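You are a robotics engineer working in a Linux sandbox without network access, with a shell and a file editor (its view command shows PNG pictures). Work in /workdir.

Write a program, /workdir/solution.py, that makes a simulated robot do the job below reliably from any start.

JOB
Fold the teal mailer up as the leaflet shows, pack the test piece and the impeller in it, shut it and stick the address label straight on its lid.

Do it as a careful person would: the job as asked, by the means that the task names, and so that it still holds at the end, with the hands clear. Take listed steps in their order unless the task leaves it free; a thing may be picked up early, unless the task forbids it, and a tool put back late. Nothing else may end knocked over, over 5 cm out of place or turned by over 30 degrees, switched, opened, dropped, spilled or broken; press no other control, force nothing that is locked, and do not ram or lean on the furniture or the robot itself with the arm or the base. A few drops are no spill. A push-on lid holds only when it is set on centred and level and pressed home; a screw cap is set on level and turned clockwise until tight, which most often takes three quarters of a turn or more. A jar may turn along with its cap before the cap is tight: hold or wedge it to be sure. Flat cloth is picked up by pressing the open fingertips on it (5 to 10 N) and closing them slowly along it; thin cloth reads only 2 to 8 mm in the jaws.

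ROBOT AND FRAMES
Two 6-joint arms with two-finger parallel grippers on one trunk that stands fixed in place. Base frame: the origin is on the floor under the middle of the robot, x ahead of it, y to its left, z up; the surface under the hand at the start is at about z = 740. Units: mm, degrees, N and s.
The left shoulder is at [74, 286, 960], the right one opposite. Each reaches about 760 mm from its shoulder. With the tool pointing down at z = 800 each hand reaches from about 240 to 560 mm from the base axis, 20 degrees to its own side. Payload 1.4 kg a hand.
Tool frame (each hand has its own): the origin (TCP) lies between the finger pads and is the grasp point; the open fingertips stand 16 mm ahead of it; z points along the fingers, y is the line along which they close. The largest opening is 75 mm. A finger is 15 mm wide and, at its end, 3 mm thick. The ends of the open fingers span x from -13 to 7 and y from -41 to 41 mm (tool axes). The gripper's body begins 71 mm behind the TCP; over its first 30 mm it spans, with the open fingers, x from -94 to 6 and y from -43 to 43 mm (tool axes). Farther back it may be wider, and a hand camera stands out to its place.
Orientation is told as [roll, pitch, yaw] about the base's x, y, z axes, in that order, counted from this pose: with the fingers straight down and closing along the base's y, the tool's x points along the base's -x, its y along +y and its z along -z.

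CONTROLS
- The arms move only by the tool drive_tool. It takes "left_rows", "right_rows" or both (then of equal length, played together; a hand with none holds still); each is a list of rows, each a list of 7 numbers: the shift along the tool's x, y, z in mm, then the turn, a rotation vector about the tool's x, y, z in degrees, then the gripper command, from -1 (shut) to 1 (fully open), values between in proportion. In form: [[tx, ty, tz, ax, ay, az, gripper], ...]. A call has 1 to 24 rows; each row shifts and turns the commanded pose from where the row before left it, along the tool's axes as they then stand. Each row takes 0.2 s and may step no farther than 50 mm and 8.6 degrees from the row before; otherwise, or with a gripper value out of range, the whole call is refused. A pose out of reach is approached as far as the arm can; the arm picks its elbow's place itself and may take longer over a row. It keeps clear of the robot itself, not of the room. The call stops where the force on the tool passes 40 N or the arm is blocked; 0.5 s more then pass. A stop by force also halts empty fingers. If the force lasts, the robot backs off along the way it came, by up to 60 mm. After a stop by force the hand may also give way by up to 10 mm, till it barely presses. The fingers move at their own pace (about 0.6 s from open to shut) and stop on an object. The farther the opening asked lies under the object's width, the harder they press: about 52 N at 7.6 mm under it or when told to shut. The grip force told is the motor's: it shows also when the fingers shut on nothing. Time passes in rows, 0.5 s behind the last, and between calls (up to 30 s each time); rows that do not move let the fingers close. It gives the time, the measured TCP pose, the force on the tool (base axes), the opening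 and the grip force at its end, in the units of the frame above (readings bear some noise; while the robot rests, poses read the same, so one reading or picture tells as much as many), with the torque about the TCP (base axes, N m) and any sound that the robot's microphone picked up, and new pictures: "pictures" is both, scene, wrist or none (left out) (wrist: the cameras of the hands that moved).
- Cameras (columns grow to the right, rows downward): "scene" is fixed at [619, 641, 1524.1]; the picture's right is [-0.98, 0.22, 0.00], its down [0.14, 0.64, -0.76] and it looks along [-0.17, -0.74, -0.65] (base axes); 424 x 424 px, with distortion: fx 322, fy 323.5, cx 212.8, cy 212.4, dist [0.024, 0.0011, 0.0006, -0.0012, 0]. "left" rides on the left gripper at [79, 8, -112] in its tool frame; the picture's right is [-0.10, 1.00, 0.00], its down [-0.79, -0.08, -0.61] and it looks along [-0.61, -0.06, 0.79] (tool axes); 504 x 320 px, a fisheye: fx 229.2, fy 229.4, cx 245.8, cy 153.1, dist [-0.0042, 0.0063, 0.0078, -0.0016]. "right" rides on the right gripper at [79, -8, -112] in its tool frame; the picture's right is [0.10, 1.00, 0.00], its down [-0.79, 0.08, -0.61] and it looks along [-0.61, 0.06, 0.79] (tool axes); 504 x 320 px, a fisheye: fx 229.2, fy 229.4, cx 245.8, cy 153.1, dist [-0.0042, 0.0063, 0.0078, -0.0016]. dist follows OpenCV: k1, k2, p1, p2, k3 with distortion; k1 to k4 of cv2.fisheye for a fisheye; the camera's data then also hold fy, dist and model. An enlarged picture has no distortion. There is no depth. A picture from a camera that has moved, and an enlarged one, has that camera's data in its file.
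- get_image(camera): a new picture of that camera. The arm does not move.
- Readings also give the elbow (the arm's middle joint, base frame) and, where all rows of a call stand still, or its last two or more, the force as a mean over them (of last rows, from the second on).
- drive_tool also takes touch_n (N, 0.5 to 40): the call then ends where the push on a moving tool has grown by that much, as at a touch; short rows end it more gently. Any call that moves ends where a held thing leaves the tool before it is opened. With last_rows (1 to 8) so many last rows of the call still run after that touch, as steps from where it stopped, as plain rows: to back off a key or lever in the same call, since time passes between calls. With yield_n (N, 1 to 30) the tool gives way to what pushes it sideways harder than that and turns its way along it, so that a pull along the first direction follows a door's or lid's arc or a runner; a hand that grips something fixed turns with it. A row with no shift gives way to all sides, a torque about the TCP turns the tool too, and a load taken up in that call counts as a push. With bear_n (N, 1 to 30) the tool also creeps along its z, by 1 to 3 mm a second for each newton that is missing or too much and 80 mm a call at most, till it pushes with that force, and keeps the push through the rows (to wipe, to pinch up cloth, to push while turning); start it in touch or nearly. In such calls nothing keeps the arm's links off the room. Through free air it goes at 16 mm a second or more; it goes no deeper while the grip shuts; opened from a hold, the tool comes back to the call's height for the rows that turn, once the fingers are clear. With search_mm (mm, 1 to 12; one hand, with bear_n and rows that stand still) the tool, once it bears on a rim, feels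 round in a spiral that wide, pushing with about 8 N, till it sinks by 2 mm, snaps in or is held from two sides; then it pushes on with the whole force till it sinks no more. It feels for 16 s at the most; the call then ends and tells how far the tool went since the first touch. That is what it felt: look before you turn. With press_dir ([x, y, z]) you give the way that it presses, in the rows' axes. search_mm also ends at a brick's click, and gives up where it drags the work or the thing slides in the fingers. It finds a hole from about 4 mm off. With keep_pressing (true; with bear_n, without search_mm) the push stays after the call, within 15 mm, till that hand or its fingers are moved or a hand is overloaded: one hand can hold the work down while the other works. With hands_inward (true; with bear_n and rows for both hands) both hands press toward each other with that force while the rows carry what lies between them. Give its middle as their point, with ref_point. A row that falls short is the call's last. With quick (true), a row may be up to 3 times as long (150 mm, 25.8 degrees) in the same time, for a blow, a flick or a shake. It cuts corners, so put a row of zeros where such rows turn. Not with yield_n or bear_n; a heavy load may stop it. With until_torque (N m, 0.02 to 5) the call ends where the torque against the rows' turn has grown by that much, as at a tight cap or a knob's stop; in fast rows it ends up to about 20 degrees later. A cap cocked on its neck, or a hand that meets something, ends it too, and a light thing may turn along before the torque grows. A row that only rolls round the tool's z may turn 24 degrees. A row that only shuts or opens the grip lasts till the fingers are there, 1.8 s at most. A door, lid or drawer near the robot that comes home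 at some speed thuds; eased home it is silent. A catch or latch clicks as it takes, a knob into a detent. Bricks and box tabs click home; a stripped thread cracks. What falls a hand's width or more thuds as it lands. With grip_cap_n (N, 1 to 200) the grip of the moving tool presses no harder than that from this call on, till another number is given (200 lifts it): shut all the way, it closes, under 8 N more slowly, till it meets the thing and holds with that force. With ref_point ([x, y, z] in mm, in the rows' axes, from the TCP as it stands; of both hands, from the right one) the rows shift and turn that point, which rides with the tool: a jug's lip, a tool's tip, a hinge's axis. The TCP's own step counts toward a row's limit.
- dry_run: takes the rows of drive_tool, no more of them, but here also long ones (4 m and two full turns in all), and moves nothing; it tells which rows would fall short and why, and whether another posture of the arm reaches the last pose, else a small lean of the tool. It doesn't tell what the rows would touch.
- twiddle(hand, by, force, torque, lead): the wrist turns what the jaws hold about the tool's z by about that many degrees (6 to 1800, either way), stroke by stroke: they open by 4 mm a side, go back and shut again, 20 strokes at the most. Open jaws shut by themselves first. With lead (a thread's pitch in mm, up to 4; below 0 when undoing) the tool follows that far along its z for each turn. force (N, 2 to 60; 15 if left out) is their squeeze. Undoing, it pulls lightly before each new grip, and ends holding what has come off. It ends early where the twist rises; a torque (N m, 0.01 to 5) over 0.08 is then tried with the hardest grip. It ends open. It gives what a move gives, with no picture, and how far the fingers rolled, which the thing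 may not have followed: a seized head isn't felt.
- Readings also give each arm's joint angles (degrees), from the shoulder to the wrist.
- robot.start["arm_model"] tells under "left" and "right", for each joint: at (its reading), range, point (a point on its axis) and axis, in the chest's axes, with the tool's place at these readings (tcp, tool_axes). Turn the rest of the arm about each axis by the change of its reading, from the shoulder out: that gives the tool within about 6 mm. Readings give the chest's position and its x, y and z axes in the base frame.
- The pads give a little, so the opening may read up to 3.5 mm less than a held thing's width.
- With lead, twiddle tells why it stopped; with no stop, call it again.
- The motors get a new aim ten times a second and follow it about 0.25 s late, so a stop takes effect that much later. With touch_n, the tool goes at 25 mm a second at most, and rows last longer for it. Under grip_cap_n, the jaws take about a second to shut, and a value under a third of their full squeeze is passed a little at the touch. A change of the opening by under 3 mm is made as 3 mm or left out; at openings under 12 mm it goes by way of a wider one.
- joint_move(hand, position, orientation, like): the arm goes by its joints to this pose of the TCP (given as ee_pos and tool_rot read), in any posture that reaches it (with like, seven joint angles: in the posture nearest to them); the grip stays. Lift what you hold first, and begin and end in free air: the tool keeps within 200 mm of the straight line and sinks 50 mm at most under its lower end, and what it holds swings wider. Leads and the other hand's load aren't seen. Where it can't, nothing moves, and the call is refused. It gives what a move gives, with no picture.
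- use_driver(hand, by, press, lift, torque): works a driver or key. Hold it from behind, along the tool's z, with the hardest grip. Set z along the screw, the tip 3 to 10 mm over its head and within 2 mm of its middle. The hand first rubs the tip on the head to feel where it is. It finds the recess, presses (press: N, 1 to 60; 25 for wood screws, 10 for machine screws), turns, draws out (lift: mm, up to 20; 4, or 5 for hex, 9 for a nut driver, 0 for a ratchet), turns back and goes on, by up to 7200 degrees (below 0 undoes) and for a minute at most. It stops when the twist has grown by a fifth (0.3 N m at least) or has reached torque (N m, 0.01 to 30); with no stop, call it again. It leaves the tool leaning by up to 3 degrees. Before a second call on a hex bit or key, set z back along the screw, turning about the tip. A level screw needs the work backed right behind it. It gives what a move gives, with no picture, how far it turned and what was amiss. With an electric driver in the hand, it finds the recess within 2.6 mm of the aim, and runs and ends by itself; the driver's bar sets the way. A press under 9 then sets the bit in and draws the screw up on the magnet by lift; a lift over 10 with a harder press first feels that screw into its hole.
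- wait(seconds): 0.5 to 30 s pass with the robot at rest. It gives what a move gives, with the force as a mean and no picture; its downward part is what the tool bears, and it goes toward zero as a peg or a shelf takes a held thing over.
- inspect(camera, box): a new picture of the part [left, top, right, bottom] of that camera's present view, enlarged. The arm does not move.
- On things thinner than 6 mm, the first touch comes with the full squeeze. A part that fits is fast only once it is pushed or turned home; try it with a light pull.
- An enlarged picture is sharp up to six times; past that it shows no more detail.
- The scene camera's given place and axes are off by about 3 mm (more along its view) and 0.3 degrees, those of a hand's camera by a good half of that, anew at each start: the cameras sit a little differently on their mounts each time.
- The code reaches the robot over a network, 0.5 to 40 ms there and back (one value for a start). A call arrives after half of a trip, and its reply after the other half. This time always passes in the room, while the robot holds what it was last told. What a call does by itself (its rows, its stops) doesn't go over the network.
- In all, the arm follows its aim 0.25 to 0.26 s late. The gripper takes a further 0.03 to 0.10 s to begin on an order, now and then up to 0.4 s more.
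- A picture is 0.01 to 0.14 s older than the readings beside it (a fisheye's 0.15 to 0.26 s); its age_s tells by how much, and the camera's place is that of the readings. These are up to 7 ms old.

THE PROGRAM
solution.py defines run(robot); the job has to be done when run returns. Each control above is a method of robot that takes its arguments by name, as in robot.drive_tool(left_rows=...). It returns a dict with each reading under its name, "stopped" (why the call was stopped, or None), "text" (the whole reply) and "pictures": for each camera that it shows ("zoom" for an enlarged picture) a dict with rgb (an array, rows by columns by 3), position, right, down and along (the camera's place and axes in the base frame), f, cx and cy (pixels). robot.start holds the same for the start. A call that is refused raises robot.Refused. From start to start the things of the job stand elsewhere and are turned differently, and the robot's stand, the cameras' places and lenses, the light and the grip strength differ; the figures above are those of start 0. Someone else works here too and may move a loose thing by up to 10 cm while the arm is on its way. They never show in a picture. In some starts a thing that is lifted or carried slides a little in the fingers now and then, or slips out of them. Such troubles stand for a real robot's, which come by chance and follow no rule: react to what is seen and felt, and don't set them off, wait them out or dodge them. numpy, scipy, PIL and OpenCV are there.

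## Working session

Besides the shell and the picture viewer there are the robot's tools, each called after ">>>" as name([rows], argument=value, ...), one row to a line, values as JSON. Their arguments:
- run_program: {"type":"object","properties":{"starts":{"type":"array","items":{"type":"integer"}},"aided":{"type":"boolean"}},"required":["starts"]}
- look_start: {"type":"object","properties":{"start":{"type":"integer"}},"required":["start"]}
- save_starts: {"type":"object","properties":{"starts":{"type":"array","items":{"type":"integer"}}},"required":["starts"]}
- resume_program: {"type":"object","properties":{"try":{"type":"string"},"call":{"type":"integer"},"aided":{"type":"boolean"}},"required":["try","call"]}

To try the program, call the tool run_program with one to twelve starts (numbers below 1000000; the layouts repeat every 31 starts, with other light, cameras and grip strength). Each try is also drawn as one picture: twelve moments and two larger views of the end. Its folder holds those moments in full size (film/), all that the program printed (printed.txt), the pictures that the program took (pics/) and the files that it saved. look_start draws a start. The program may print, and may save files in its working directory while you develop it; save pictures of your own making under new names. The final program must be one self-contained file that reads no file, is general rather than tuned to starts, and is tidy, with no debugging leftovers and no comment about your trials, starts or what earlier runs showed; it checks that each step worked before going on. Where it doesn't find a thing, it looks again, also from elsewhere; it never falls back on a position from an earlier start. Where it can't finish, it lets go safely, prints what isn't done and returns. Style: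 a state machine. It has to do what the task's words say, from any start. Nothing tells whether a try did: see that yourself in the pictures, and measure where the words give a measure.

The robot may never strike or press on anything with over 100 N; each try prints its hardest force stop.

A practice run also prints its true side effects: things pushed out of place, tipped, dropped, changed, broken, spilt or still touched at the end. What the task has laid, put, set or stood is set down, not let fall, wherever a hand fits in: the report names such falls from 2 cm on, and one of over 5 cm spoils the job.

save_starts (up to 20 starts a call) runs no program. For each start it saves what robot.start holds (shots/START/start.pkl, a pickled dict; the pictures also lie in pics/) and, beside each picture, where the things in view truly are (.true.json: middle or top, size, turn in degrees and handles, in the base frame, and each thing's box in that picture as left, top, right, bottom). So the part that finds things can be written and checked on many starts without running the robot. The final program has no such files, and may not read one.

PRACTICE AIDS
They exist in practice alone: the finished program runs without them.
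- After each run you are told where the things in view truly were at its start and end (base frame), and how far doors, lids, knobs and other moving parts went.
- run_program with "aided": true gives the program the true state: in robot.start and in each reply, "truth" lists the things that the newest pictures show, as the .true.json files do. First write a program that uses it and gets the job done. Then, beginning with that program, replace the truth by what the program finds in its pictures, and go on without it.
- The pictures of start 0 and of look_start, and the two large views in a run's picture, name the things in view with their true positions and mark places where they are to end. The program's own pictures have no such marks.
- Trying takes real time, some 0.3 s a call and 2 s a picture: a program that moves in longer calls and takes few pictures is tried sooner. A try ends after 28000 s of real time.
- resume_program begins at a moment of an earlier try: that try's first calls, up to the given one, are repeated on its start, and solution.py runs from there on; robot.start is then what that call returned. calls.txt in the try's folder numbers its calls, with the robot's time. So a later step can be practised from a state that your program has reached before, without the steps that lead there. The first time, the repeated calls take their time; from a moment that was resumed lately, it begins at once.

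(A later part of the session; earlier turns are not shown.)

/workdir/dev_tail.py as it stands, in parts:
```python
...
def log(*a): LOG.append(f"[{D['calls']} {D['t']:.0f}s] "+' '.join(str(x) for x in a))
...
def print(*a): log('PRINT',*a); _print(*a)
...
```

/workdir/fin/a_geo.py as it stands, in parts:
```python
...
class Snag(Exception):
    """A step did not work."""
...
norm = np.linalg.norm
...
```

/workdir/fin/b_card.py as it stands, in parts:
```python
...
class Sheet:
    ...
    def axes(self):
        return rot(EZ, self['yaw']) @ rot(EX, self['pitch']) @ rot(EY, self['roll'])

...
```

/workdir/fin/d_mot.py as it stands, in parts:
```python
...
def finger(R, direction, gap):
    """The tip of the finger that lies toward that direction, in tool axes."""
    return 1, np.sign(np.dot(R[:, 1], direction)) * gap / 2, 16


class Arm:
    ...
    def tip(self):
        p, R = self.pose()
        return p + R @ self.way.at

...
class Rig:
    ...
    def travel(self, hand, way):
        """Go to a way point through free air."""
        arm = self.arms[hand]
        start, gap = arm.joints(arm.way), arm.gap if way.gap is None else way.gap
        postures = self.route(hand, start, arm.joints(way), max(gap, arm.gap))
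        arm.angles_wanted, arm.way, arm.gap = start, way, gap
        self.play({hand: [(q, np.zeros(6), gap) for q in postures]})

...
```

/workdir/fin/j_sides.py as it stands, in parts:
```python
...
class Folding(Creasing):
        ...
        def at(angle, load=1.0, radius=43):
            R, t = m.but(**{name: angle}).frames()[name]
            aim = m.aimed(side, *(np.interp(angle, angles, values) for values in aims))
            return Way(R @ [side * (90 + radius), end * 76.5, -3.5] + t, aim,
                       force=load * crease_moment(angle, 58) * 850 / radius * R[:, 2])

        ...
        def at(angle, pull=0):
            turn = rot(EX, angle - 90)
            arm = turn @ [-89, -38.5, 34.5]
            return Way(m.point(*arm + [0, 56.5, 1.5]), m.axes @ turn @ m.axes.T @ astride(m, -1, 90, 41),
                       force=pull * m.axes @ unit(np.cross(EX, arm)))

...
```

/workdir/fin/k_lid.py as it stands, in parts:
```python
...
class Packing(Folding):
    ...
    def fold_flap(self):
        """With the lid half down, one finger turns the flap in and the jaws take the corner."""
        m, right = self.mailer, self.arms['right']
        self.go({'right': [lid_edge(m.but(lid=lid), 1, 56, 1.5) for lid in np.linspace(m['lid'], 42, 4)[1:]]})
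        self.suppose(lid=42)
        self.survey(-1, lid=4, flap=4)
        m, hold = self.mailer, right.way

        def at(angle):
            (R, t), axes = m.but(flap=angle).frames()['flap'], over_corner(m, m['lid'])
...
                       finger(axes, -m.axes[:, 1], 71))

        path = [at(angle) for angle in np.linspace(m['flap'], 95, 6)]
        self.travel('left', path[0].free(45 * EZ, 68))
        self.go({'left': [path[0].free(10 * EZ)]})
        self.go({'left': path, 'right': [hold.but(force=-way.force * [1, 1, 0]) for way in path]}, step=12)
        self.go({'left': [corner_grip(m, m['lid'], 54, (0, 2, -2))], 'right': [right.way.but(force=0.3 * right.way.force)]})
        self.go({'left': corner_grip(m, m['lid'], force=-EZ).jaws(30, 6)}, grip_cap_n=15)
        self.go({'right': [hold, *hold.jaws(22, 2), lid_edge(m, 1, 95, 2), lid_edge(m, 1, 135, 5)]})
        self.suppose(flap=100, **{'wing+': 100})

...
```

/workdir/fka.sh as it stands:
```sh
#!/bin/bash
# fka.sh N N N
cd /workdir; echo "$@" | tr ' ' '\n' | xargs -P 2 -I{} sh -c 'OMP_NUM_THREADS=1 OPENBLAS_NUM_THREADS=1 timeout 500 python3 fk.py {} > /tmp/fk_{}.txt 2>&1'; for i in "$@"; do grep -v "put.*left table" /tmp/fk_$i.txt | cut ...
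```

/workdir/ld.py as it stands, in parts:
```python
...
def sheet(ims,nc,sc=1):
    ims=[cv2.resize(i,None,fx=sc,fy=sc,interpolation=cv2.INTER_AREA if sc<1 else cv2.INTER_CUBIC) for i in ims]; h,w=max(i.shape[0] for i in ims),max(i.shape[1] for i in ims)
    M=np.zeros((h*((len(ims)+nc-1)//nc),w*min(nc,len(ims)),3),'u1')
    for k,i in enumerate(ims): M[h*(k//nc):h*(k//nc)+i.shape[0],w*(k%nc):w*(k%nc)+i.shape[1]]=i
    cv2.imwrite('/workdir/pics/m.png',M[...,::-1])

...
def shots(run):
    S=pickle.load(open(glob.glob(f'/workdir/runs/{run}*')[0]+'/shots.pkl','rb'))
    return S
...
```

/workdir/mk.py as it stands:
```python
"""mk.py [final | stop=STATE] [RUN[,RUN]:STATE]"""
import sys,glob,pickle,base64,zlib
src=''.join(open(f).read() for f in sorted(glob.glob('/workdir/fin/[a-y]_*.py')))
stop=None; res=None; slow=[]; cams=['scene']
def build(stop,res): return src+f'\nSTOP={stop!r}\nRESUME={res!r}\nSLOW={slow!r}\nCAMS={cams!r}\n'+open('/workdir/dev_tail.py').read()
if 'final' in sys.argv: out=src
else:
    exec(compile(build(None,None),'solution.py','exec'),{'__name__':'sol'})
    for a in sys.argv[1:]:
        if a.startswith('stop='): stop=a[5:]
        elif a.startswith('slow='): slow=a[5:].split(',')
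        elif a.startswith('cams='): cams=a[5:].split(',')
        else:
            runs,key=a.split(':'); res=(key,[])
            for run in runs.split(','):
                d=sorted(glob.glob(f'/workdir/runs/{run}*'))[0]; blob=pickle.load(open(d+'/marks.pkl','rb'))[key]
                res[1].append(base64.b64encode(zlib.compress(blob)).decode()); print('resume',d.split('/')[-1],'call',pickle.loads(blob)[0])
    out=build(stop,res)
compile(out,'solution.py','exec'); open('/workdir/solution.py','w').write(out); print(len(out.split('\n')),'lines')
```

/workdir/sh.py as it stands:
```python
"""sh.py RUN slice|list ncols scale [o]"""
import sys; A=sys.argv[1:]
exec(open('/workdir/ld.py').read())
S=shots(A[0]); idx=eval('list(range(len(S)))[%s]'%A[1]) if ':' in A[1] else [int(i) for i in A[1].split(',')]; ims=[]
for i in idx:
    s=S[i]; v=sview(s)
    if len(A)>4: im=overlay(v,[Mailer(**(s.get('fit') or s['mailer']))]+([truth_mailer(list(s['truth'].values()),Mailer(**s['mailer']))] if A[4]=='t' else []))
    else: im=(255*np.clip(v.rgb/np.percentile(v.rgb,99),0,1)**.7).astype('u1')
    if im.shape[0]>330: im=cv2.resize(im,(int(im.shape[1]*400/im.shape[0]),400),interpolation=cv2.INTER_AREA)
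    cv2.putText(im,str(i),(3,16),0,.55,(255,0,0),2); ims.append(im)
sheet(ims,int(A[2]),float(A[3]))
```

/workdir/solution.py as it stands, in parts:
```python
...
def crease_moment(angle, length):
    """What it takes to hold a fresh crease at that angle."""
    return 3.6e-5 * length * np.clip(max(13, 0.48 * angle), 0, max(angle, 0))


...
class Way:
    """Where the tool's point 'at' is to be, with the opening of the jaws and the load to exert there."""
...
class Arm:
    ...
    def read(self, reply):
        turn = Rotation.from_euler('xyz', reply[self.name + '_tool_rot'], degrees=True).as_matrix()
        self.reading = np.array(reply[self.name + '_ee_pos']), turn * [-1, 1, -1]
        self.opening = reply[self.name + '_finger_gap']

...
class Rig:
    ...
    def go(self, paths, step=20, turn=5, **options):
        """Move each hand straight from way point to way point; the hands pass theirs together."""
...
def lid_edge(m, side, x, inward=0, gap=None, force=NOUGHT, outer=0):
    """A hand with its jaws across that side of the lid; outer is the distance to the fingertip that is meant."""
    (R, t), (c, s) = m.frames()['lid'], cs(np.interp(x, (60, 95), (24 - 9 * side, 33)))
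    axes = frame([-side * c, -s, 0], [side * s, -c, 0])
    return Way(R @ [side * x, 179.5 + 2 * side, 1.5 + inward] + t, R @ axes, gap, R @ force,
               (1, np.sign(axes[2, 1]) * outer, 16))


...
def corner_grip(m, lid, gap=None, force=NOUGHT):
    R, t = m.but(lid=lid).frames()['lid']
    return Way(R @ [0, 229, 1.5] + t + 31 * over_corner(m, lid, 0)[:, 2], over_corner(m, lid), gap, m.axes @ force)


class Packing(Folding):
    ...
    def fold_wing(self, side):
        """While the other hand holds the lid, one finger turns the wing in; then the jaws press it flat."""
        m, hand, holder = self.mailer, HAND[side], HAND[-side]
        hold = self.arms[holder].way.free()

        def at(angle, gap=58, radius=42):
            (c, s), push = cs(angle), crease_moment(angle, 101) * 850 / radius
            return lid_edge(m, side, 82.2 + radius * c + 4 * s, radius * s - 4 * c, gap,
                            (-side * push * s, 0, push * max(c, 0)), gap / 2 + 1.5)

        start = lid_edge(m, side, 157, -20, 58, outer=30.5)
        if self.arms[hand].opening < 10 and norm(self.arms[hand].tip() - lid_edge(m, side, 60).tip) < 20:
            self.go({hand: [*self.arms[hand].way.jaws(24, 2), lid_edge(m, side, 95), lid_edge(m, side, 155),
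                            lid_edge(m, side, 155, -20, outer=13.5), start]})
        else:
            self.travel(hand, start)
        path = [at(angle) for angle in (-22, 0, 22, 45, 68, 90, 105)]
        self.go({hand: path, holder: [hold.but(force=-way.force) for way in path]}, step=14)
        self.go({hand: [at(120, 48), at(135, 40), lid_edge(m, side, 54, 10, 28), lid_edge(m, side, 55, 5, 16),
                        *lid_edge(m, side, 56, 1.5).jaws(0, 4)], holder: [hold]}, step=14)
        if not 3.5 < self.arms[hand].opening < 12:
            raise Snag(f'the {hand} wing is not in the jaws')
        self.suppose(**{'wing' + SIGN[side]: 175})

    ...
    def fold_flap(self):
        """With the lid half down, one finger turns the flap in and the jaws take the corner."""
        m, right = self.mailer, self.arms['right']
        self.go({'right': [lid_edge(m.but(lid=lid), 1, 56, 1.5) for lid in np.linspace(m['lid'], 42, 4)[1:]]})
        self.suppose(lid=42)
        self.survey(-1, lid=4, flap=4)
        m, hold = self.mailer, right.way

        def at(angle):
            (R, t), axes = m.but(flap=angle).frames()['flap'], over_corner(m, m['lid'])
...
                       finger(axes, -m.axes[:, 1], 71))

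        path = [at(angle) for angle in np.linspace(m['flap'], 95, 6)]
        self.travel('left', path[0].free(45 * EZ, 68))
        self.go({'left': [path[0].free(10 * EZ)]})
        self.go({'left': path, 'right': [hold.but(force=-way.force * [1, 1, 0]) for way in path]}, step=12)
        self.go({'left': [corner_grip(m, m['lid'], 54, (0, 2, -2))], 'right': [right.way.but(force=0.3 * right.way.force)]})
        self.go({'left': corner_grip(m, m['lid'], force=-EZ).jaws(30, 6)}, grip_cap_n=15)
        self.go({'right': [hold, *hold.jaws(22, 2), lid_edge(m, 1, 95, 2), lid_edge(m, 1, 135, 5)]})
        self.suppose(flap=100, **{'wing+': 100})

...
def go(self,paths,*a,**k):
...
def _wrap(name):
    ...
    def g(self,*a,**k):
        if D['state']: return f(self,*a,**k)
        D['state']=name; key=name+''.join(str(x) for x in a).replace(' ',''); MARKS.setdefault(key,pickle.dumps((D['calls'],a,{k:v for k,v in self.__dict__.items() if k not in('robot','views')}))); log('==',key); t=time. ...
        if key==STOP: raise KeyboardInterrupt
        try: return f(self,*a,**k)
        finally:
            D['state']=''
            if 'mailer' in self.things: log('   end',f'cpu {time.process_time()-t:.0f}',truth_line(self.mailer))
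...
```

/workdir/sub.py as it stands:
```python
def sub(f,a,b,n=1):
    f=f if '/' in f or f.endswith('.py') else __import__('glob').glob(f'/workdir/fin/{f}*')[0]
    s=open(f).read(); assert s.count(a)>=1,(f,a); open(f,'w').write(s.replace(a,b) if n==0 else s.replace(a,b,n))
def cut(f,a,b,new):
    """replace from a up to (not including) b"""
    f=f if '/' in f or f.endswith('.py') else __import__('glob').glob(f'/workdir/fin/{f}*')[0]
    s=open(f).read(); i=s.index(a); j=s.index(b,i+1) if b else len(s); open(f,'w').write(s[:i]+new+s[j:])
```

View /workdir/pics/m.png

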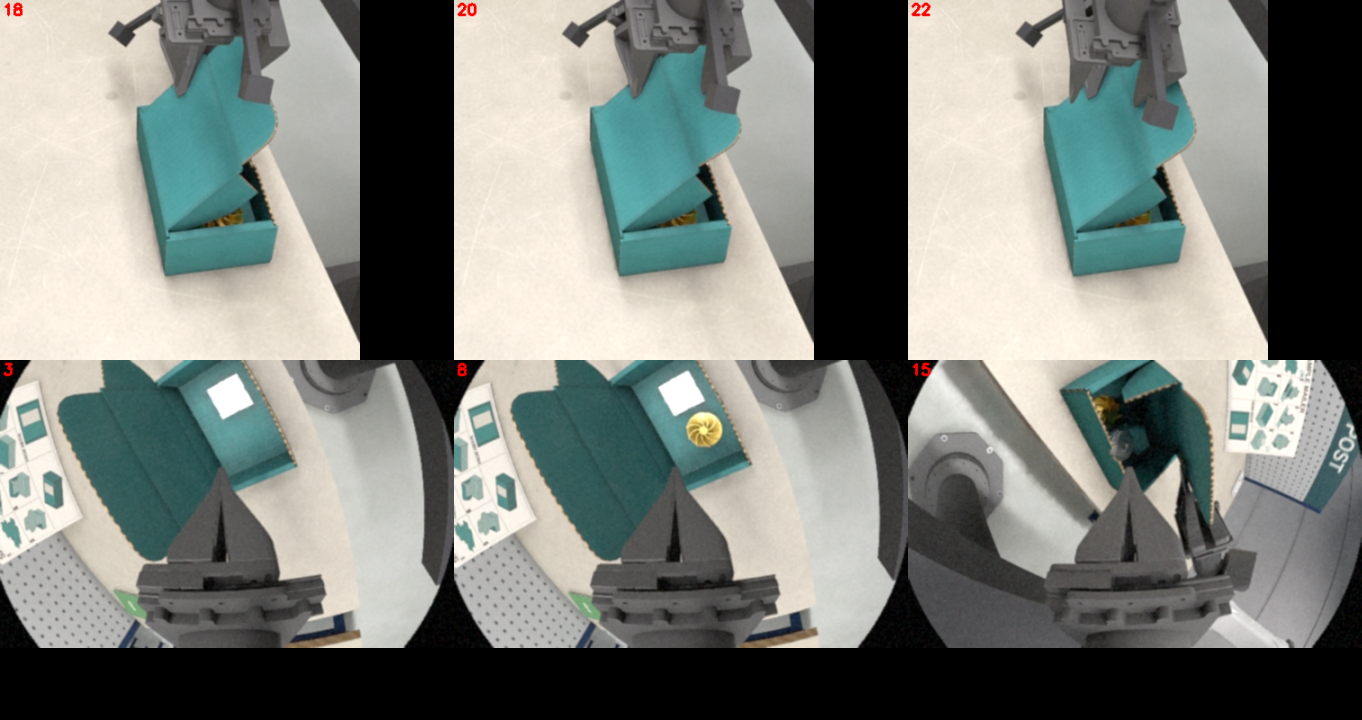

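```bash
cd /workdir; python3 - <<'E'
exec(open('sub.py').read())
sub('k_',"(60, 95), (24 - 9 * side, 33)","(62, 95), (20 - 12 * side, 33)")
sub('k_',"[side * x, 179.5 + 2 * side, 1.5 + inward]","[side * x, 176, 1.5 + inward]")
sub('k_',"lid_edge(m, side, 54, 10, 28), lid_edge(m, side, 55, 5, 16),\n                        *lid_edge(m, side, 56, 1.5)","lid_edge(m, side, 57, 10, 28), lid_edge(m, side, 59, 5, 16),\n                        *lid_edge(m, side, 60, 1.5)")
sub('k_',"1, 56, 1.5) for lid","1, 60, 1.5) for lid")
E
python3 mk.py; L=16 ./fka.sh 6 11;  python3 mk.py 077:fold_wings slow=fold_flap:1728,fold_flap:1729,shut cams=scene; grep -n "self.go({'left': path, 'right': \[hold" solution.py
```

```text
1902 lines
--- 6 robot 469 cpu 34 calls 175
[52 135s]   ! bend_back 1355 right feeder 5
[94 252s]   ! fold_ear 1464 right feeder 3
--- 11 robot 458 cpu 33 calls 171
[89 239s]   ! fold_ear 1464 right feeder 2
resume 077_start0 call 350
1902 lines
1728:        self.go({'left': path, 'right': [hold.but(force=-way.force * [1, 1, 0]) for way in path]}, step=12)
```

```bash
cd /workdir; sed -n '350p;$p' runs/077_start0/calls.txt | cut -c1-100; cat > lc.sh <<'E'
#!/bin/bash
# compact log: lc.sh RUN FROMSTATE [n] ; drops the settled wall angles
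sed -n "/== $2/,\$p" $(ls -d /workdir/runs/$1* | head -1)/log.txt | grep -v "let_go" | sed -E 's/ (fE|bE|outer|top|inner)[+-]=90(\/[0-9]+)?//g; s/ [fb]=(89|90|91)(\/(89|90|91))?( |$)/ /g; s/ [fb]=(89|90|91)(\/(89|90|91))?( |$)/ /g; s/  */ /g; s/\[ /[/g; s/^\[[0-9]+ [0-9]+s\] //; s/ tilt 0//' | cut -c1-${W:-150} | head -${3:-60}
E
chmod +x lc.sh
```

```text
350 708.5 s inspect
443 802.0 s inspect
```

>>> resume_program(try="077_start0", call=350, aided=true)

```text
start 0: the program ran to its end; ended at 795 s after 70 calls; force stops 0; side effects: none; picture: runs/078_start0/film.png
truly, at the start (base frame, mm): teal mailer middle [487.0, -158.0, 741.0], turned 99.0 degrees; test piece middle [434.0, 111.0, 749.0], turned 162.0 degrees; teal mailer inside top [483.0, -158.0, 743.0], turned 99.0 degrees; impeller middle [428.0, 209.0, 749.0], turned -119.0 degrees; address label middle [477.0, -477.0, 815.0], turned -125.0 degrees; teal mailer lid middle [315.0, -185.0, 741.0], turned to -0.0 degrees (shut 90.0, open 0.0); teal mailer back wall middle [400.0, -172.0, 741.0], turned to -0.0 degrees (shut 90.0, open 0.0); teal mailer left lid wing middle [331.0, -289.0, 741.0], turned to 0.0 degrees (shut 90.0, open 0.0); teal mailer tuck flap middle [233.0, -198.0, 741.0], turned to -0.0 degrees (shut 90.0, open 0.0); teal mailer left back ear middle [420.0, -285.0, 741.0], turned to 0.0 degrees (shut 90.0, open 0.0); teal mailer right lid wing middle [298.0, -81.0, 741.0], turned to 0.0 degrees (shut 90.0, open 0.0); teal mailer right back ear middle [384.0, -58.0, 741.0], turned to 0.0 degrees (shut 90.0, open 0.0); teal mailer left outer wall middle [507.0, -281.0, 741.0], turned to -0.0 degrees (shut 90.0, open 0.0); teal mailer right inner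 wall middle [457.0, 34.0, 741.0], turned to 0.0 degrees (shut 90.0, open 0.0); teal mailer right wall top middle [462.0, 0.0, 741.0], turned to 0.0 degrees (shut 90.0, open 0.0); teal mailer right outer wall middle [468.0, -34.0, 741.0], turned to -0.0 degrees (shut 90.0, open 0.0)
truly, at the end (base frame, mm): teal mailer middle [423.0, 68.0, 741.0], turned -89.0 degrees; test piece middle [413.0, 35.0, 752.0], turned -89.0 degrees; teal mailer inside top [427.0, 68.0, 743.0], turned -89.0 degrees; impeller middle [407.0, 99.0, 752.0], turned -118.0 degrees; address label middle [477.0, -477.0, 815.0], turned -125.0 degrees; teal mailer right wall top middle [425.0, -22.0, 805.0], turned to 83.5 degrees (shut 90.0, open 0.0); teal mailer right lid wing middle [422.0, -9.0, 818.0], turned to 103.2 degrees (shut 90.0, open 0.0); teal mailer right outer wall middle [425.0, -26.0, 773.0], turned to 89.6 degrees (shut 90.0, open 0.0); teal mailer tuck flap middle [362.0, 66.0, 877.0], turned to 16.7 degrees (shut 90.0, open 0.0); teal mailer left lid wing middle [418.0, 145.0, 818.0], turned to 102.7 degrees (shut 90.0, open 0.0); teal mailer lid middle [433.0, 68.0, 836.0], turned to 53.8 degrees (shut 90.0, open 0.0); teal mailer left wall top middle [421.0, 158.0, 805.0], turned to 84.0 degrees (shut 90.0, open 0.0); teal mailer front wall middle [367.0, 66.0, 773.0], turned to 90.7 degrees (shut 90.0, open 0.0); teal mailer left outer wall middle [420.0, 161.0, 773.0], turned to 89.6 degrees (shut 90.0, open 0.0); teal mailer back wall middle [479.0, 69.0, 773.0], turned to 91.0 degrees (shut 90.0, open 0.0); label feeder middle [508.0, -499.0, 777.0], turned -125.0 degrees
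truly, parts that move: teal mailer lid turns from 90 (shut) to 0 (open) degrees: -0 at the start, -1.6 to 88 on the way, 53.8 at the end; teal mailer back wall turns from 90 (shut) to 0 (open) degrees: -0 at the start, -0 to 91.2 on the way, 91 at the end; teal mailer left lid wing turns from 90 (shut) to 0 (open) degrees: 0 at the start, -0.6 to 172 on the way, 102.7 at the end; teal mailer tuck flap turns from 90 (shut) to 0 (open) degrees: -0 at the start, -1 to 37.5 on the way, 16.7 at the end; teal mailer left back ear turns from 90 (shut) to 0 (open) degrees: 0 at the start, 0 to 0 on the way, 0 at the end; teal mailer right lid wing turns from 90 (shut) to 0 (open) degrees: 0 at the start, 0 to 172 on the way, 103.2 at the end; teal mailer right back ear turns from 90 (shut) to 0 (open) degrees: 0 at the start, 0 to 89.8 on the way, 89.5 at the end; teal mailer left outer wall turns from 90 (shut) to 0 (open) degrees: -0 at the start, -0 to 89.6 on the way, 89.6 at the end
```

```bash
cd /workdir; ./lc.sh 078 fold_flap 24; python3 - <<'E'
exec(open('/workdir/ld.py').read())
S=shots('078'); print(len(S),[(i,s['call']) for i,s in enumerate(S)][:12])
ims=[cv2.imdecode(S[i]['pic']['rgb'],-1) for i in (5,6)]; print(ims[0].shape)
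sheet([(255*(i/255.)**.6).astype('u1')[:420] for i in ims],2,1)
E
```

```text
== fold_flap
fold_flap:1715 r tip [57.5 13.4 108.5] err [-2.5 -5.1 2.7] push [-0.5 1.4 -0.4] gap 4.6
fit [2, 3] seen 0.81 box 402,71,-92 tilt 1 err 1.5,-4.0,-0.3 lid=39/39 wing+=175/172 wing-=100/103
fold_flap:1727 l tip [-1.4 -30.7 191.3] err [-1.4 1.9 -0.4] push [0.4 -0.1 -0.6] gap 67.8
fold_flap:1728.0 l tip [-0.8 -33.2 178.5] err [-0.8 -0.6 -3.3] push [-0.2 -0.3 1.6] gap 67.8
fold_flap:1728.0 r tip [63.5 17.4 107.6] err [-2.7 -5.2 1.7] push [0.4 1. -0.2] gap 4.6
shot 4 box 403,71,-92 tilt 1 err 0.5,-4.0,-0.3 lid=39/39 wing+=175/172 wing-=100/103
fold_flap:1728.1 l tip [-0.5 -37.8 174.8] err [-0.5 3.8 1.7] push [-0. -1.5 -0.8] gap 67.7
fold_flap:1728.1 r tip [63.9 18. 106.9] err [-2.3 -4.6 1.1] push [0.6 1.4 -0.5] gap 4.6
shot 5 box 402,71,-92 tilt 1 err 1.5,-4.0,-0.3 lid=39/40 flap=1/4 wing+=175/172 wing-=100/103
fold_flap:1728.2 l tip [-0.6 -39.3 167.5] err [-0.6 7.9 5.4] push [0.4 -1.3 -3.8] gap 67.6
fold_flap:1728.2 r tip [63. 16.7 105.7] err [-3.2 -5.9 -0.1] push [2.4 0.1 -0.2] gap 4.7
shot 6 box 402,70,-92 err 1.5,-3.0,-0.3 lid=39/41 flap=1/8 wing+=175/172 wing-=100/103
fold_flap:1728.3 l tip [2.8 -31.9 159.2] err [2.8 17.2 9.4] push [0.4 -1.1 -6. ] gap 67.7
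fold_flap:1728.3 r tip [61.5 15. 105. ] err [-4.7 -7.6 -0.8] push [3.8 -1.3 -0.3] gap 4.7
shot 7 box 402,70,-92 err 1.5,-3.0,-0.3 lid=39/42 flap=1/7 wing+=175/172 wing-=100/103
fold_flap:1728.4 l tip [4.8 -20.1 148.6] err [4.8 26.8 11. ] push [0.5 -0.2 -7.2] gap 67.6
fold_flap:1728.4 r tip [61.1 13.3 104.9] err [-5.1 -9.3 -0.9] push [4. -2.8 -0.8] gap 4.7
shot 8 box 402,71,-92 err 1.5,-4.0,-0.3 lid=39/43 wing+=175/172 wing-=100/103
fold_flap:1728.5 l tip [5.3 -19.5 145.5] err [5.3 21.4 18.8] push [0.6 3. -9.5] gap 68.0
fold_flap:1728.5 r tip [61. 13.5 104.9] err [-5.2 -9.1 -0.9] push [4.2 -4.9 -0.8] gap 4.7
shot 9 box 402,71,-92 err 1.5,-4.0,-0.3 lid=39/43 wing+=175/172 wing-=100/103
fold_flap:1729.0 l tip [5.8 8.8 149.8] err [5.8 16.6 30.4] push [1.4 4. -12.2] gap 54.0
fold_flap:1729.0 r tip [61.3 14.1 103.4] err [-4.9 -8.6 -2.4] push [4.4 -2.5 -0.8] gap 4.7
26 [(0, 354), (1, 355), (2, 370), (3, 371), (4, 375), (5, 377), (6, 379), (7, 381), (8, 383), (9, 385), (10, 387), (11, 391)]
(424, 424, 3)
```

View /workdir/pics/m.png

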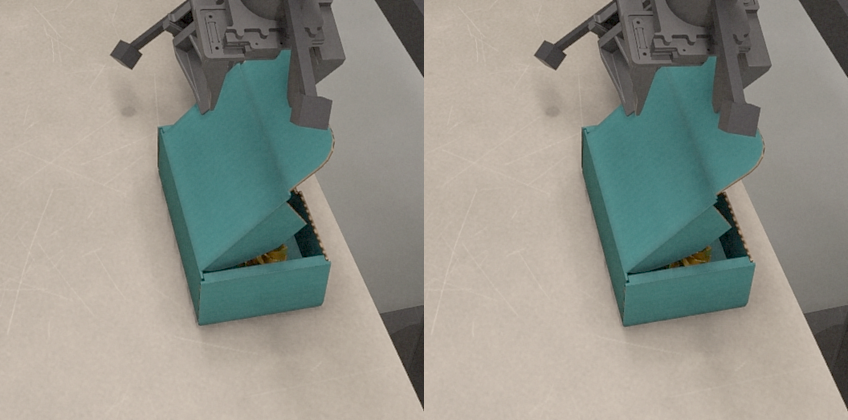

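```bash
cd /workdir; for d in $(ls -d runs/04[5-9]* runs/05*); do echo $d $(ls $d | tr '\n' ' ') $(grep -c "== flap\|^flap" $d/printed.txt $d/log.txt 2>/dev/null | tr '\n' ' '); done | cut -c1-170; grep -n "def moment" -A3 src/s1.py src/mot3.py src/box.py | head
```

```text
runs/045_start22 calls.txt film film.png marks.pkl pics printed.txt shots.pkl solution.py runs/045_start22/printed.txt:0
runs/046_start22 calls.txt film film.png marks.pkl pics printed.txt shots.pkl solution.py runs/046_start22/printed.txt:0
runs/047_start22 calls.txt film film.png marks.pkl pics printed.txt shots.pkl solution.py runs/047_start22/printed.txt:0
runs/048_start22 calls.txt film film.png marks.pkl pics printed.txt shots.pkl solution.py runs/048_start22/printed.txt:0
runs/049_start22 calls.txt film film.png marks.pkl pics printed.txt shots.pkl solution.py runs/049_start22/printed.txt:0
runs/050_start22 calls.txt film film.png marks.pkl pics printed.txt shots.pkl solution.py runs/050_start22/printed.txt:0
runs/051_start22 calls.txt film film.png marks.pkl pics printed.txt shots.pkl solution.py runs/051_start22/printed.txt:0
runs/052_start22 calls.txt film film.png marks.pkl pics printed.txt shots.pkl solution.py runs/052_start22/printed.txt:0
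runs/053_start22 calls.txt film film.png marks.pkl pics printed.txt shots.pkl solution.py runs/053_start22/printed.txt:0
runs/054_start22 calls.txt film film.png marks.pkl pics printed.txt shots.pkl solution.py runs/054_start22/printed.txt:0
runs/055_start22 calls.txt film film.png marks.pkl pics printed.txt shots.pkl solution.py runs/055_start22/printed.txt:0
runs/056_start22 calls.txt film film.png marks.pkl pics printed.txt shots.pkl solution.py runs/056_start22/printed.txt:0
runs/057_start22 calls.txt film film.png marks.pkl pics printed.txt shots.pkl solution.py runs/057_start22/printed.txt:0
runs/058_start22 calls.txt film film.png marks.pkl pics printed.txt shots.pkl solution.py runs/058_start22/printed.txt:0
runs/059_start22 calls.txt film film.png marks.pkl pics printed.txt shots.pkl solution.py runs/059_start22/printed.txt:0
src/box.py:26:def moment(angle,length): return .0065*length/182*min(angle,max(13,.48*angle))
src/box.py-27-def box_gap(m,pts,skip=()):
src/box.py-28-    """Distance from each point to each panel."""
src/box.py-29-    out={}
```

```bash
cd /workdir; for r in 053 054 055 056; do echo "## $r"; grep -n "flap\|pinch\|shut" runs/${r}_start22/printed.txt | grep -v "front" | head -5 | cut -c1-100; done; sed -n '/flap/,$p' runs/055_start22/printed.txt | cut -c1-260 | head -14
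```

```text
## 053
## 054
25:== mark flap call 203
## 055
8:== mark pinch call 210
29:== mark shut call 231
## 056
  t=346 box [431.0, 63.0, 741.0] -94.0 tilt 0 front=90 back=91 lid=42 flap=104 outer+=90 top+=89 inner+=90 wing+=172 top-=87 inner-=93 wing-=103
    l tip [  9.   -9.6 114.9] err [-1.   1.8 -0.6] rot [ 0.5  0.8 -4.5] push [-0.2 -0.6 -0.1] gap 40.4
  t=348 box [431.0, 63.0, 741.0] -94.0 tilt 0 front=90 back=91 lid=42 flap=115 outer+=90 top+=89 inner+=90 wing+=172 top-=87 inner-=93 wing-=103
  ! arm 9 body 85 joint 15 camera/edge@2/7 {'right': array([435.3, -77.2, 847.4])}
    l tip [  9.   -9.6 115. ] err [-1.   1.8 -0.5] rot [ 0.6  0.7 -4.5] push [-0.3 -0.7  0.2] gap 40.4
  t=350 box [431.0, 63.0, 741.0] -94.0 tilt 0 front=90 back=91 lid=42 flap=115 outer+=90 top+=89 inner+=90 wing+=107 top-=87 inner-=93 wing-=103
== mark pinch call 210
    l tip [  9.8 -17.2 107. ] err [-0.2  0.7  1.5] rot [ 0.4  1.9 -5.7] push [ 0.  -0.3 -1.9] gap 35.2
  t=352 box [432.0, 63.0, 741.0] -95.0 tilt 0 front=90 back=91 lid=51 flap=115 outer+=90 top+=89 inner+=90 wing+=106 top-=87 inner-=93 wing-=103
    l tip [  9.4 -21.   98.9] err [-0.6  1.2  2.8] rot [ 0.4  2.7 -6.3] push [ 0.3 -0.  -2.8] gap 34.6
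  t=353 box [433.0, 63.0, 741.0] -96.0 tilt 0 front=90 back=91 lid=58 flap=115 outer+=90 top+=89 inner+=90 wing+=106 top-=87 inner-=93 wing-=103
    l tip [  8.7 -25.4  88.5] err [-1.3  0.2  2.3] rot [ 0.4  4.2 -6.7] push [ 0.6  0.4 -3.6] gap 33.2
  t=354 box [433.0, 62.0, 741.0] -96.0 tilt 0 front=90 back=91 lid=65 flap=115 outer+=90 top+=89 inner+=90 wing+=106 top-=87 inner-=93 wing-=103
    l tip [ 10.2 -11.8  90.9] err [ 0.2 -1.  -0. ] rot [ 0.1  5.1 -9.1] push [-0.2 -1.2 -2.8] gap 66.0
```

```bash
cd /workdir; sed -n '12,36p' runs/054_start22/printed.txt | cut -c1-200 | sed -E 's/ (outer|top|inner)[+-]=[0-9]+//g'; sed -n 1,7p runs/055_start22/printed.txt | cut -c1-200 | sed -E 's/ (outer|top|inner)[+-]=[0-9]+//g'
```

```text
  t=326 box [424.0, 54.0, 742.0] -88.0 tilt 0 back=90 lid=-1 fear+=90 wing+=103 wing-=172
    r tip [ 58.7  55.6 123.8] err [ 2.7 -1.  -2.7] rot [-0.  -0.   0.4] push [-1.   0.2 -0. ] gap 4.8
    l tip [-55.6  52.4 121.9] err [ 0.4 -4.2 -0.6] rot [-0.5  0.  -0.8] push [0.  0.5 0.1] gap 6.2
  t=328 box [424.0, 56.0, 741.0] -88.0 tilt 0 back=90 lid=-2 fear+=90 wing+=172 wing-=172
== mark wing2 call 193
  t=330 box [426.0, 58.0, 742.0] -91.0 tilt 0 front=90 back=90 lid=-1 wing+=172 wing-=103
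    r tip [ 57.8  17.1 107.1] err [ 1.8  2.8 -2.6] rot [-0.6 -0.4 -1. ] push [ 0.5 -0.9  0.8] gap 4.4
  t=333 box [431.0, 64.0, 742.0] -94.0 tilt 1 front=90 back=91 lid=39 wing+=172 wing-=103
    l tip [  9.  -40.9 115.3] err [-1.   4.  -5.6] rot [ 0.9  1.1 -4. ] push [-0.7  3.2 -0.9] gap 68.0
    r tip [ 55.9  14.7 106. ] err [-0.1  0.4 -3.7] rot [ 1.6 -0.6 -0.3] push [ 3.1 -6.7  0.3] gap 4.4
  t=345 box [430.0, 63.0, 741.0] -94.0 tilt 0 front=90 back=91 lid=42 flap=99 wing+=172 wing-=103
  ODD {'3.54 times; it has an f, cx and cy of its own': ''}
  t=345 box [430.0, 63.0, 741.0] -94.0 tilt 0 front=90 back=91 lid=42 flap=99 wing+=172 wing-=103
== mark flap call 203
    l tip [  8.2 -11.8 114.3] err [-1.8 -0.3 -1.2] rot [ 0.1  0.9 -4.4] push [-0.1  1.6 -1.1] gap 54.0
  t=346 box [431.0, 63.0, 741.0] -94.0 tilt 0 front=90 back=91 lid=42 flap=104 wing+=172 wing-=103
    l tip [  9.   -9.6 114.9] err [-1.   1.8 -0.6] rot [ 0.5  0.8 -4.5] push [-0.2 -0.6 -0.1] gap 40.4
  t=348 box [431.0, 63.0, 741.0] -94.0 tilt 0 front=90 back=91 lid=42 flap=115 wing+=172 wing-=103
  ! arm 9 body 85 joint 15 camera/edge@2/7 {'right': array([435.3, -77.2, 847.4])}
    l tip [  9.   -9.6 115. ] err [-1.   1.8 -0.5] rot [ 0.6  0.7 -4.5] push [-0.3 -0.7  0.2] gap 40.4
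  t=350 box [431.0, 63.0, 741.0] -94.0 tilt 0 front=90 back=91 lid=42 flap=115 wing+=107 wing-=103
```

```bash
cd /workdir; python3 mk.py 078:fold_flap slow=fold_flap:1728 cams=right stop=shut; python3 - <<'E'
s=open('/workdir/solution.py').read()
s=s.replace("        self.go({'left': [corner_grip(m, m['lid'], 54,","        raise KeyboardInterrupt\n        self.go({'left': [corner_grip(m, m['lid'], 54,")
s=s.replace("return Way(R @ [0, 267, -2] + t, axes, 68, R[:, 2] * crease_moment(angle, 156) * 850 / 38,","return Way(R @ [0, 275, -2] + t, axes, 68, R[:, 2] * crease_moment(angle, 156) * 1000 / 46 + R[:, 1] * 1.0,")
s=s.replace("np.linspace(m['flap'], 95, 6)","np.linspace(m['flap'], 95, 8)")
open('/workdir/solution.py','w').write(s)
E
```

```text
resume 078_start0 call 365
1902 lines
```

>>> resume_program(try="078_start0", call=365, aided=true)

```text
start 0: the program ran to its end; ended at 771 s after 24 calls; force stops 0; side effects: sp box lid is still touched; sp box flap is still touched; sp box right dust is still touched; picture: runs/079_start0/film.png
truly, at the start (base frame, mm): teal mailer middle [487.0, -158.0, 741.0], turned 99.0 degrees; test piece middle [434.0, 111.0, 749.0], turned 162.0 degrees; teal mailer inside top [483.0, -158.0, 743.0], turned 99.0 degrees; impeller middle [428.0, 209.0, 749.0], turned -119.0 degrees; address label middle [477.0, -477.0, 815.0], turned -125.0 degrees; teal mailer lid middle [315.0, -185.0, 741.0], turned to -0.0 degrees (shut 90.0, open 0.0); teal mailer back wall middle [400.0, -172.0, 741.0], turned to -0.0 degrees (shut 90.0, open 0.0); teal mailer left lid wing middle [331.0, -289.0, 741.0], turned to 0.0 degrees (shut 90.0, open 0.0); teal mailer tuck flap middle [233.0, -198.0, 741.0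], turned to -0.0 degrees (shut 90.0, open 0.0); teal mailer left back ear middle [420.0, -285.0, 741.0], turned to 0.0 degrees (shut 90.0, open 0.0); teal mailer right lid wing middle [298.0, -81.0, 741.0], turned to 0.0 degrees (shut 90.0, open 0.0); teal mailer right back ear middle [384.0, -58.0, 741.0], turned to 0.0 degrees (shut 90.0, open 0.0); teal mailer left outer wall middle [507.0, -281.0, 741.0], turned to -0.0 degrees (shut 90.0, open 0.0); teal mailer right inner wall middle [457.0, 34.0, 741.0], turned to 0.0 degrees (shut 90.0, open 0.0); teal mailer right wall top middle [462.0, 0.0, 741.0], turned to 0.0 degrees (shut 90.0, open 0.0); teal mailer right outer wall middle [468.0, -34.0, 741.0], turned to -0.0 degrees (shut 90.0, open 0.0)
truly, at the end (base frame, mm): teal mailer middle [404.0, 70.0, 741.0], turned -92.0 degrees; test piece middle [392.0, 37.0, 752.0], turned -93.0 degrees; teal mailer inside top [408.0, 70.0, 743.0], turned -92.0 degrees; impeller middle [390.0, 102.0, 752.0], turned -121.0 degrees; address label middle [477.0, -477.0, 815.0], turned -125.0 degrees; teal mailer right lid wing middle [417.0, 11.0, 843.0], turned to 172.0 degrees (shut 90.0, open 0.0); teal mailer tuck flap middle [365.0, 71.0, 864.0], turned to 95.0 degrees (shut 90.0, open 0.0); teal mailer lid middle [421.0, 69.0, 845.0], turned to 42.0 degrees (shut 90.0, open 0.0); teal mailer right wall top middle [401.0, -20.0, 805.0], turned to 83.5 degrees (shut 90.0, open 0.0); teal mailer right inner wall middle [401.0, -16.0, 774.0], turned to 95.8 degrees (shut 90.0, open 0.0); teal mailer right outer wall middle [401.0, -24.0, 773.0], turned to 89.6 degrees (shut 90.0, open 0.0); teal mailer left lid wing middle [407.0, 147.0, 829.0], turned to 102.9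 degrees (shut 90.0, open 0.0); teal mailer front wall middle [348.0, 72.0, 773.0], turned to 90.2 degrees (shut 90.0, open 0.0); teal mailer left wall top middle [407.0, 160.0, 805.0], turned to 84.1 degrees (shut 90.0, open 0.0); teal mailer back wall middle [460.0, 68.0, 773.0], turned to 91.2 degrees (shut 90.0, open 0.0); teal mailer left outer wall middle [407.0, 163.0, 773.0], turned to 89.6 degrees (shut 90.0, open 0.0)
truly, parts that move: teal mailer lid turns from 90 (shut) to 0 (open) degrees: -0 at the start, -1.6 to 42.1 on the way, 42 at the end; teal mailer back wall turns from 90 (shut) to 0 (open) degrees: -0 at the start, -0 to 91.2 on the way, 91.2 at the end; teal mailer left lid wing turns from 90 (shut) to 0 (open) degrees: 0 at the start, -0.6 to 172 on the way, 102.9 at the end; teal mailer tuck flap turns from 90 (shut) to 0 (open) degrees: -0 at the start, -1 to 95 on the way, 95 at the end; teal mailer left back ear turns from 90 (shut) to 0 (open) degrees: 0 at the start, 0 to 0 on the way, 0 at the end; teal mailer right lid wing turns from 90 (shut) to 0 (open) degrees: 0 at the start, 0 to 172 on the way, 172 at the end; teal mailer right back ear turns from 90 (shut) to 0 (open) degrees: 0 at the start, 0 to 0 on the way, 0 at the end; teal mailer left outer wall turns from 90 (shut) to 0 (open) degrees: -0 at the start, -0 to 89.6 on the way, 89.6 at the end
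```

```bash
cd /workdir; ./lc.sh 079 fold_flap 30 | grep -v " r tip" | sed 's/box.*lid/lid/; s/wing.*//'; python3 sh.py 079 2,4,6 3 0.9
```

```text
== fold_flap
fit [0, 1] seen 0.81 lid=39/39 
fold_flap:1727 l tip [-1.9 -36.1 197.4] err [-1.9 1.5 -0.6] push [0.3 -0.3 0.4] gap 67.8
fold_flap:1728.0 l tip [-1.3 -40.5 190.2] err [-1.3 -2.9 2.1] push [0.4 -0.3 -0.7] gap 67.8
shot 2 lid=39/39 
fold_flap:1728.1 l tip [-1.6 -47.8 181.8] err [-1.6 -2.3 1. ] push [0.1 -1.5 -0.9] gap 67.7
shot 3 lid=39/40 flap=2/6 
fold_flap:1728.2 l tip [-2.7 -52.5 176.5] err [-2.7 -0.9 4.5] push [0.6 -1.4 -2.9] gap 67.7
shot 4 lid=39/41 flap=2/12 
fold_flap:1728.3 l tip [-2.8 -58.4 166.3] err [-2.8 -3. 4.4] push [0.6 -0.9 -4.4] gap 67.7
shot 5 lid=39/41 flap=2/24 
fold_flap:1728.4 l tip [-2.8 -62. 156.5] err [-2.8 -5.1 5.2] push [0.7 -0.1 -5.9] gap 67.9
shot 6 lid=39/42 flap=2/36 
fold_flap:1728.5 l tip [-3.9 -61.9 137.2] err [-3.9 -6.1 -3.4] push [0.4 0.8 -4.2] gap 68.0
shot 7 lid=39/42 flap=2/60 
fold_flap:1728.6 l tip [-3.7 -58.3 124.6] err [-3.7 -5.9 -6. ] push [0.2 1.9 -3.2] gap 68.0
shot 8 lid=39/42 flap=2/77 
fold_flap:1728.7 l tip [-3.9 -50.1 113.8] err [-3.9 -3.5 -7.7] push [0. 3.1 -2.2] gap 68.2
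shot 9 lid=39/42 flap=2/95 
end cpu 3 lid=39/42 flap=2/95 
```

View /workdir/pics/m.png

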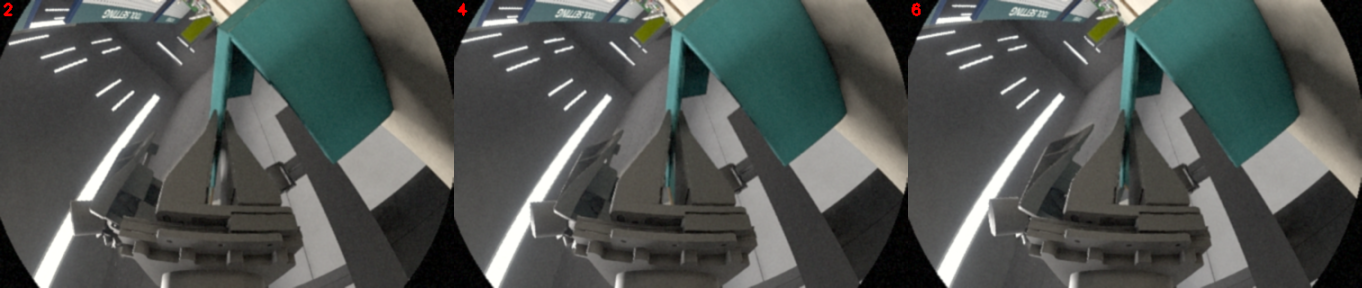

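```bash
cd /workdir; python3 - <<'E'
exec(open('sub.py').read())
cut('k_',"            return Way(R @ [0, 267, -2]","        self.travel('left', path[0]","""            push = 0, np.interp(angle, (30, 60), (0.8, 0)), np.interp(angle, (0, 15, 95), (0, 3.6, 5))
            return Way(R @ [0, 273, -2] + t, axes, 68, R @ push, finger(axes, -m.axes[:, 1], 71))

        path = [at(angle) for angle in np.linspace(m['flap'], 95, 8)]
""")
sub('k_',"        self.go({'left': [corner_grip(m, m['lid'], 54,","        if norm(self.arms['left'].tip() - path[-1].tip) > 18:\n            raise Snag('the flap does not turn in')\n        self.go({'left': [corner_grip(m, m['lid'], 54,")
E
python3 mk.py 078:fold_flap slow=shut cams=scene
```

```text
resume 078_start0 call 365
1904 lines
```

>>> resume_program(try="078_start0", call=365, aided=true)

```text
start 0: the program ran to its end; ended at 792 s after 42 calls; force stops 0; side effects: none; picture: runs/080_start0/film.png
truly, at the start (base frame, mm): teal mailer middle [487.0, -158.0, 741.0], turned 99.0 degrees; test piece middle [434.0, 111.0, 749.0], turned 162.0 degrees; teal mailer inside top [483.0, -158.0, 743.0], turned 99.0 degrees; impeller middle [428.0, 209.0, 749.0], turned -119.0 degrees; address label middle [477.0, -477.0, 815.0], turned -125.0 degrees; teal mailer lid middle [315.0, -185.0, 741.0], turned to -0.0 degrees (shut 90.0, open 0.0); teal mailer back wall middle [400.0, -172.0, 741.0], turned to -0.0 degrees (shut 90.0, open 0.0); teal mailer left lid wing middle [331.0, -289.0, 741.0], turned to 0.0 degrees (shut 90.0, open 0.0); teal mailer tuck flap middle [233.0, -198.0, 741.0], turned to -0.0 degrees (shut 90.0, open 0.0); teal mailer left back ear middle [420.0, -285.0, 741.0], turned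 to 0.0 degrees (shut 90.0, open 0.0); teal mailer right lid wing middle [298.0, -81.0, 741.0], turned to 0.0 degrees (shut 90.0, open 0.0); teal mailer right back ear middle [384.0, -58.0, 741.0], turned to 0.0 degrees (shut 90.0, open 0.0); teal mailer left outer wall middle [507.0, -281.0, 741.0], turned to -0.0 degrees (shut 90.0, open 0.0); teal mailer right inner wall middle [457.0, 34.0, 741.0], turned to 0.0 degrees (shut 90.0, open 0.0); teal mailer right wall top middle [462.0, 0.0, 741.0], turned to 0.0 degrees (shut 90.0, open 0.0); teal mailer right outer wall middle [468.0, -34.0, 741.0], turned to -0.0 degrees (shut 90.0, open 0.0)
truly, at the end (base frame, mm): teal mailer middle [408.0, 70.0, 741.0], turned -92.0 degrees; address label middle [477.0, -477.0, 815.0], turned -125.0 degrees; teal mailer right wall top middle [404.0, -20.0, 805.0], turned to 83.5 degrees (shut 90.0, open 0.0); teal mailer right outer wall middle [404.0, -24.0, 773.0], turned to 89.6 degrees (shut 90.0, open 0.0); teal mailer right inner wall middle [405.0, -17.0, 774.0], turned to 95.8 degrees (shut 90.0, open 0.0); teal mailer left wall top middle [412.0, 160.0, 805.0], turned to 84.0 degrees (shut 90.0, open 0.0); teal mailer lid middle [409.0, 70.0, 802.0], turned to 91.5 degrees (shut 90.0, open 0.0); teal mailer left lid wing middle [413.0, 146.0, 780.0], turned to 102.7 degrees (shut 90.0, open 0.0); teal mailer left inner wall middle [412.0, 156.0, 774.0], turned to 95.3 degrees (shut 90.0, open 0.0); teal mailer back wall middle [464.0, 67.0, 773.0], turned to 90.9 degrees (shut 90.0, open 0.0); teal mailer left outer wall middle [412.0, 163.0, 773.0], turned to 89.6 degrees (shut 90.0, open 0.0); teal mailer front wall middle [351.0, 72.0, 773.0], turned to 89.3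 degrees (shut 90.0, open 0.0); label feeder middle [508.0, -499.0, 777.0], turned -125.0 degrees
truly, parts that move: teal mailer lid turns from 90 (shut) to 0 (open) degrees: -0 at the start, -1.3 to 91.5 on the way, 91.5 at the end; teal mailer back wall turns from 90 (shut) to 0 (open) degrees: -0 at the start, -0 to 91.2 on the way, 90.9 at the end; teal mailer left lid wing turns from 90 (shut) to 0 (open) degrees: 0 at the start, 0 to 103 on the way, 102.7 at the end; teal mailer tuck flap turns from 90 (shut) to 0 (open) degrees: -0 at the start, -1 to 115.2 on the way, 88.1 at the end; teal mailer left back ear turns from 90 (shut) to 0 (open) degrees: 0 at the start, 0 to 0 on the way, 0 at the end; teal mailer right lid wing turns from 90 (shut) to 0 (open) degrees: 0 at the start, 0 to 172 on the way, 103.2 at the end; teal mailer right back ear turns from 90 (shut) to 0 (open) degrees: 0 at the start, 0 to 0 on the way, 0 at the end; teal mailer left outer wall turns from 90 (shut) to 0 (open) degrees: -0 at the start, -0 to 89.6 on the way, 89.6 at the end
```

```bash
cd /workdir; ./lc.sh 080 fold_flap 50 | sed 's/wing.*//'; python3 sh.py 080 2,4,8,10,14,16 3 0.7
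```

```text
== fold_flap
fold_flap:1715 r tip [56.7 13.2 108.3] err [-3.3 -5.3 2.5] push [0.6 0.8 -0.4] gap 4.6
fit [0, 1] seen 0.79 box 403,71,-92 tilt 1 err 0.6,-4.4,-0.4 lid=39/39 
fold_flap:1727 l tip [-1.5 -35.2 194.9] err [-1.5 1.8 -1.1] push [0.3 -0.2 0.1] gap 67.8
fold_flap:1728 l tip [-5. -45. 117.4] err [-5. 0.4 -5.1] push [0.4 3.1 -2. ] gap 68.2
fold_flap:1728 r tip [61.9 16.4 105.8] err [-3.9 -6.1 -0.1] push [3.7 -4.6 -0.2] gap 4.7
fold_flap:1731 l tip [-4.8 -11.4 116.6] err [-4.8 -3.5 -2.8] push [0.3 1.9 -0.5] gap 54.2
fold_flap:1731 r tip [62.9 18.2 105.5] err [-2.9 -4.4 -0.4] push [3.4 -2.4 -0.2] gap 4.6
fold_flap:1732 l tip [-3.6 -8.9 116.5] err [-3.6 -1.1 -2.8] push [0.2 -0.5 1. ] gap 40.4
fold_flap:1733 r tip [133.8 16.2 107.1] err [-1.2 -1.7 1.5] push [1.4 -0.9 1.2] gap 21.6
end cpu 3 box 407,69,-93 err -3.4,-2.4,0.6 lid=39/42 flap=100/115 
== shut
shut:1744.0 l tip [-3.9 -18.4 106.7] err [-3.9 -1.3 0.7] push [0.5 0. -1.6] gap 35.2
shot 2 box 407,69,-93 err -3.4,-2.4,0.6 lid=39/53 flap=100/115 
shut:1744.1 l tip [-4.1 -22.8 97.2] err [-4.1 -1.1 0.6] push [0.5 -0.2 -1.1] gap 35.0
shot 3 box 407,69,-93 err -3.4,-2.4,0.6 lid=39/60 flap=100/115 
shut:1744.2 l tip [-3.6 -26.4 86.8] err [-3.6 -1.4 0. ] push [0.3 -0.4 -0.9] gap 30.4
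shot 4 box 411,69,-92 err -7.4,-2.4,-0.4 lid=39/69 flap=100/114 
shut:1745.0 l tip [-3.2 -9.1 96.7] err [-3.2 -1.3 -0.4] push [-0. -2.9 -0.1] gap 44.6
shot 5 box 411,69,-92 err -7.4,-2.4,-0.4 lid=39/67 flap=100/104 
shut:1745.1 l tip [-3.7 -9.7 95.2] err [-3.7 -1.4 -0.7] push [0.1 -2.8 -0.2] gap 51.8
shot 6 box 411,69,-92 err -7.4,-2.4,-0.4 lid=39/68 flap=100/104 
shut:1745.2 l tip [-4.5 -10.5 93.3] err [-4.5 -1.2 -0.3] push [0. -3.4 0.5] gap 60.0
shot 7 box 410,69,-92 err -6.4,-2.4,-0.4 lid=39/70 flap=100/104 
shut:1745.3 l tip [-4.8 -12.8 85.3] err [-4.8 -2.5 -6. ] push [-0.3 -3.9 0.8] gap 66.2
shot 8 box 410,69,-92 err -6.4,-2.4,-0.4 lid=39/76 flap=100/101 
shut:1746.0 l tip [-5.4 -21.9 69.6] err [-5.4 -8.5 -12.1] push [-0.1 -1.2 -2. ] gap 66.2
shot 9 box 407,70,-92 err -3.4,-3.4,-0.4 lid=39/87 flap=100/92 
shut:1746.1 l tip [-5.8 -22.7 63.6] err [-5.8 -7.6 -8.1] push [0. -0.7 -4.3] gap 66.2
shot 10 box 408,70,-92 err -4.4,-3.4,-0.4 lid=39/92 flap=100/88 
shut:1746.2 l tip [-5.3 -22.2 64. ] err [-5.3 -6.7 -2.6] push [0.5 2.5 -12.4] gap 66.2
shot 11 box 408,70,-92 err -4.4,-3.4,-0.4 lid=39/92 flap=100/88 
shut:1746.3 l tip [-6.7 -22. 64.1] err [-6.7 -6.6 -2.6] push [0.5 1.9 -16.1] gap 66.5
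shot 12 box 408,70,-92 err -4.4,-3.4,-0.4 lid=39/92 flap=100/88 
shut:1747.0 l tip [-5.8 -18.4 66.1] err [-5.8 -3. -0.5] push [0.8 1.9 -2.3] gap 66.0
shot 13 box 408,70,-92 err -4.4,-3.4,-0.4 lid=39/92 flap=100/88 
shut:1747.1 l tip [-0.2 -14.7 128.3] err [-0.2 0.7 1.6] push [0.4 1.2 -1.6] gap 66.0
shot 14 box 408,70,-92 err -4.4,-3.4,-0.4 lid=39/92 flap=100/88 
fit [15, 16] seen 0.89 box 408,70,-92 err 1.4,-4.6,-0.4 lid=84/92 flap=90/88 
end cpu 3 box 408,70,-92 err 1.4,-4.6,-0.4 lid=84/92 flap=90/88 
```

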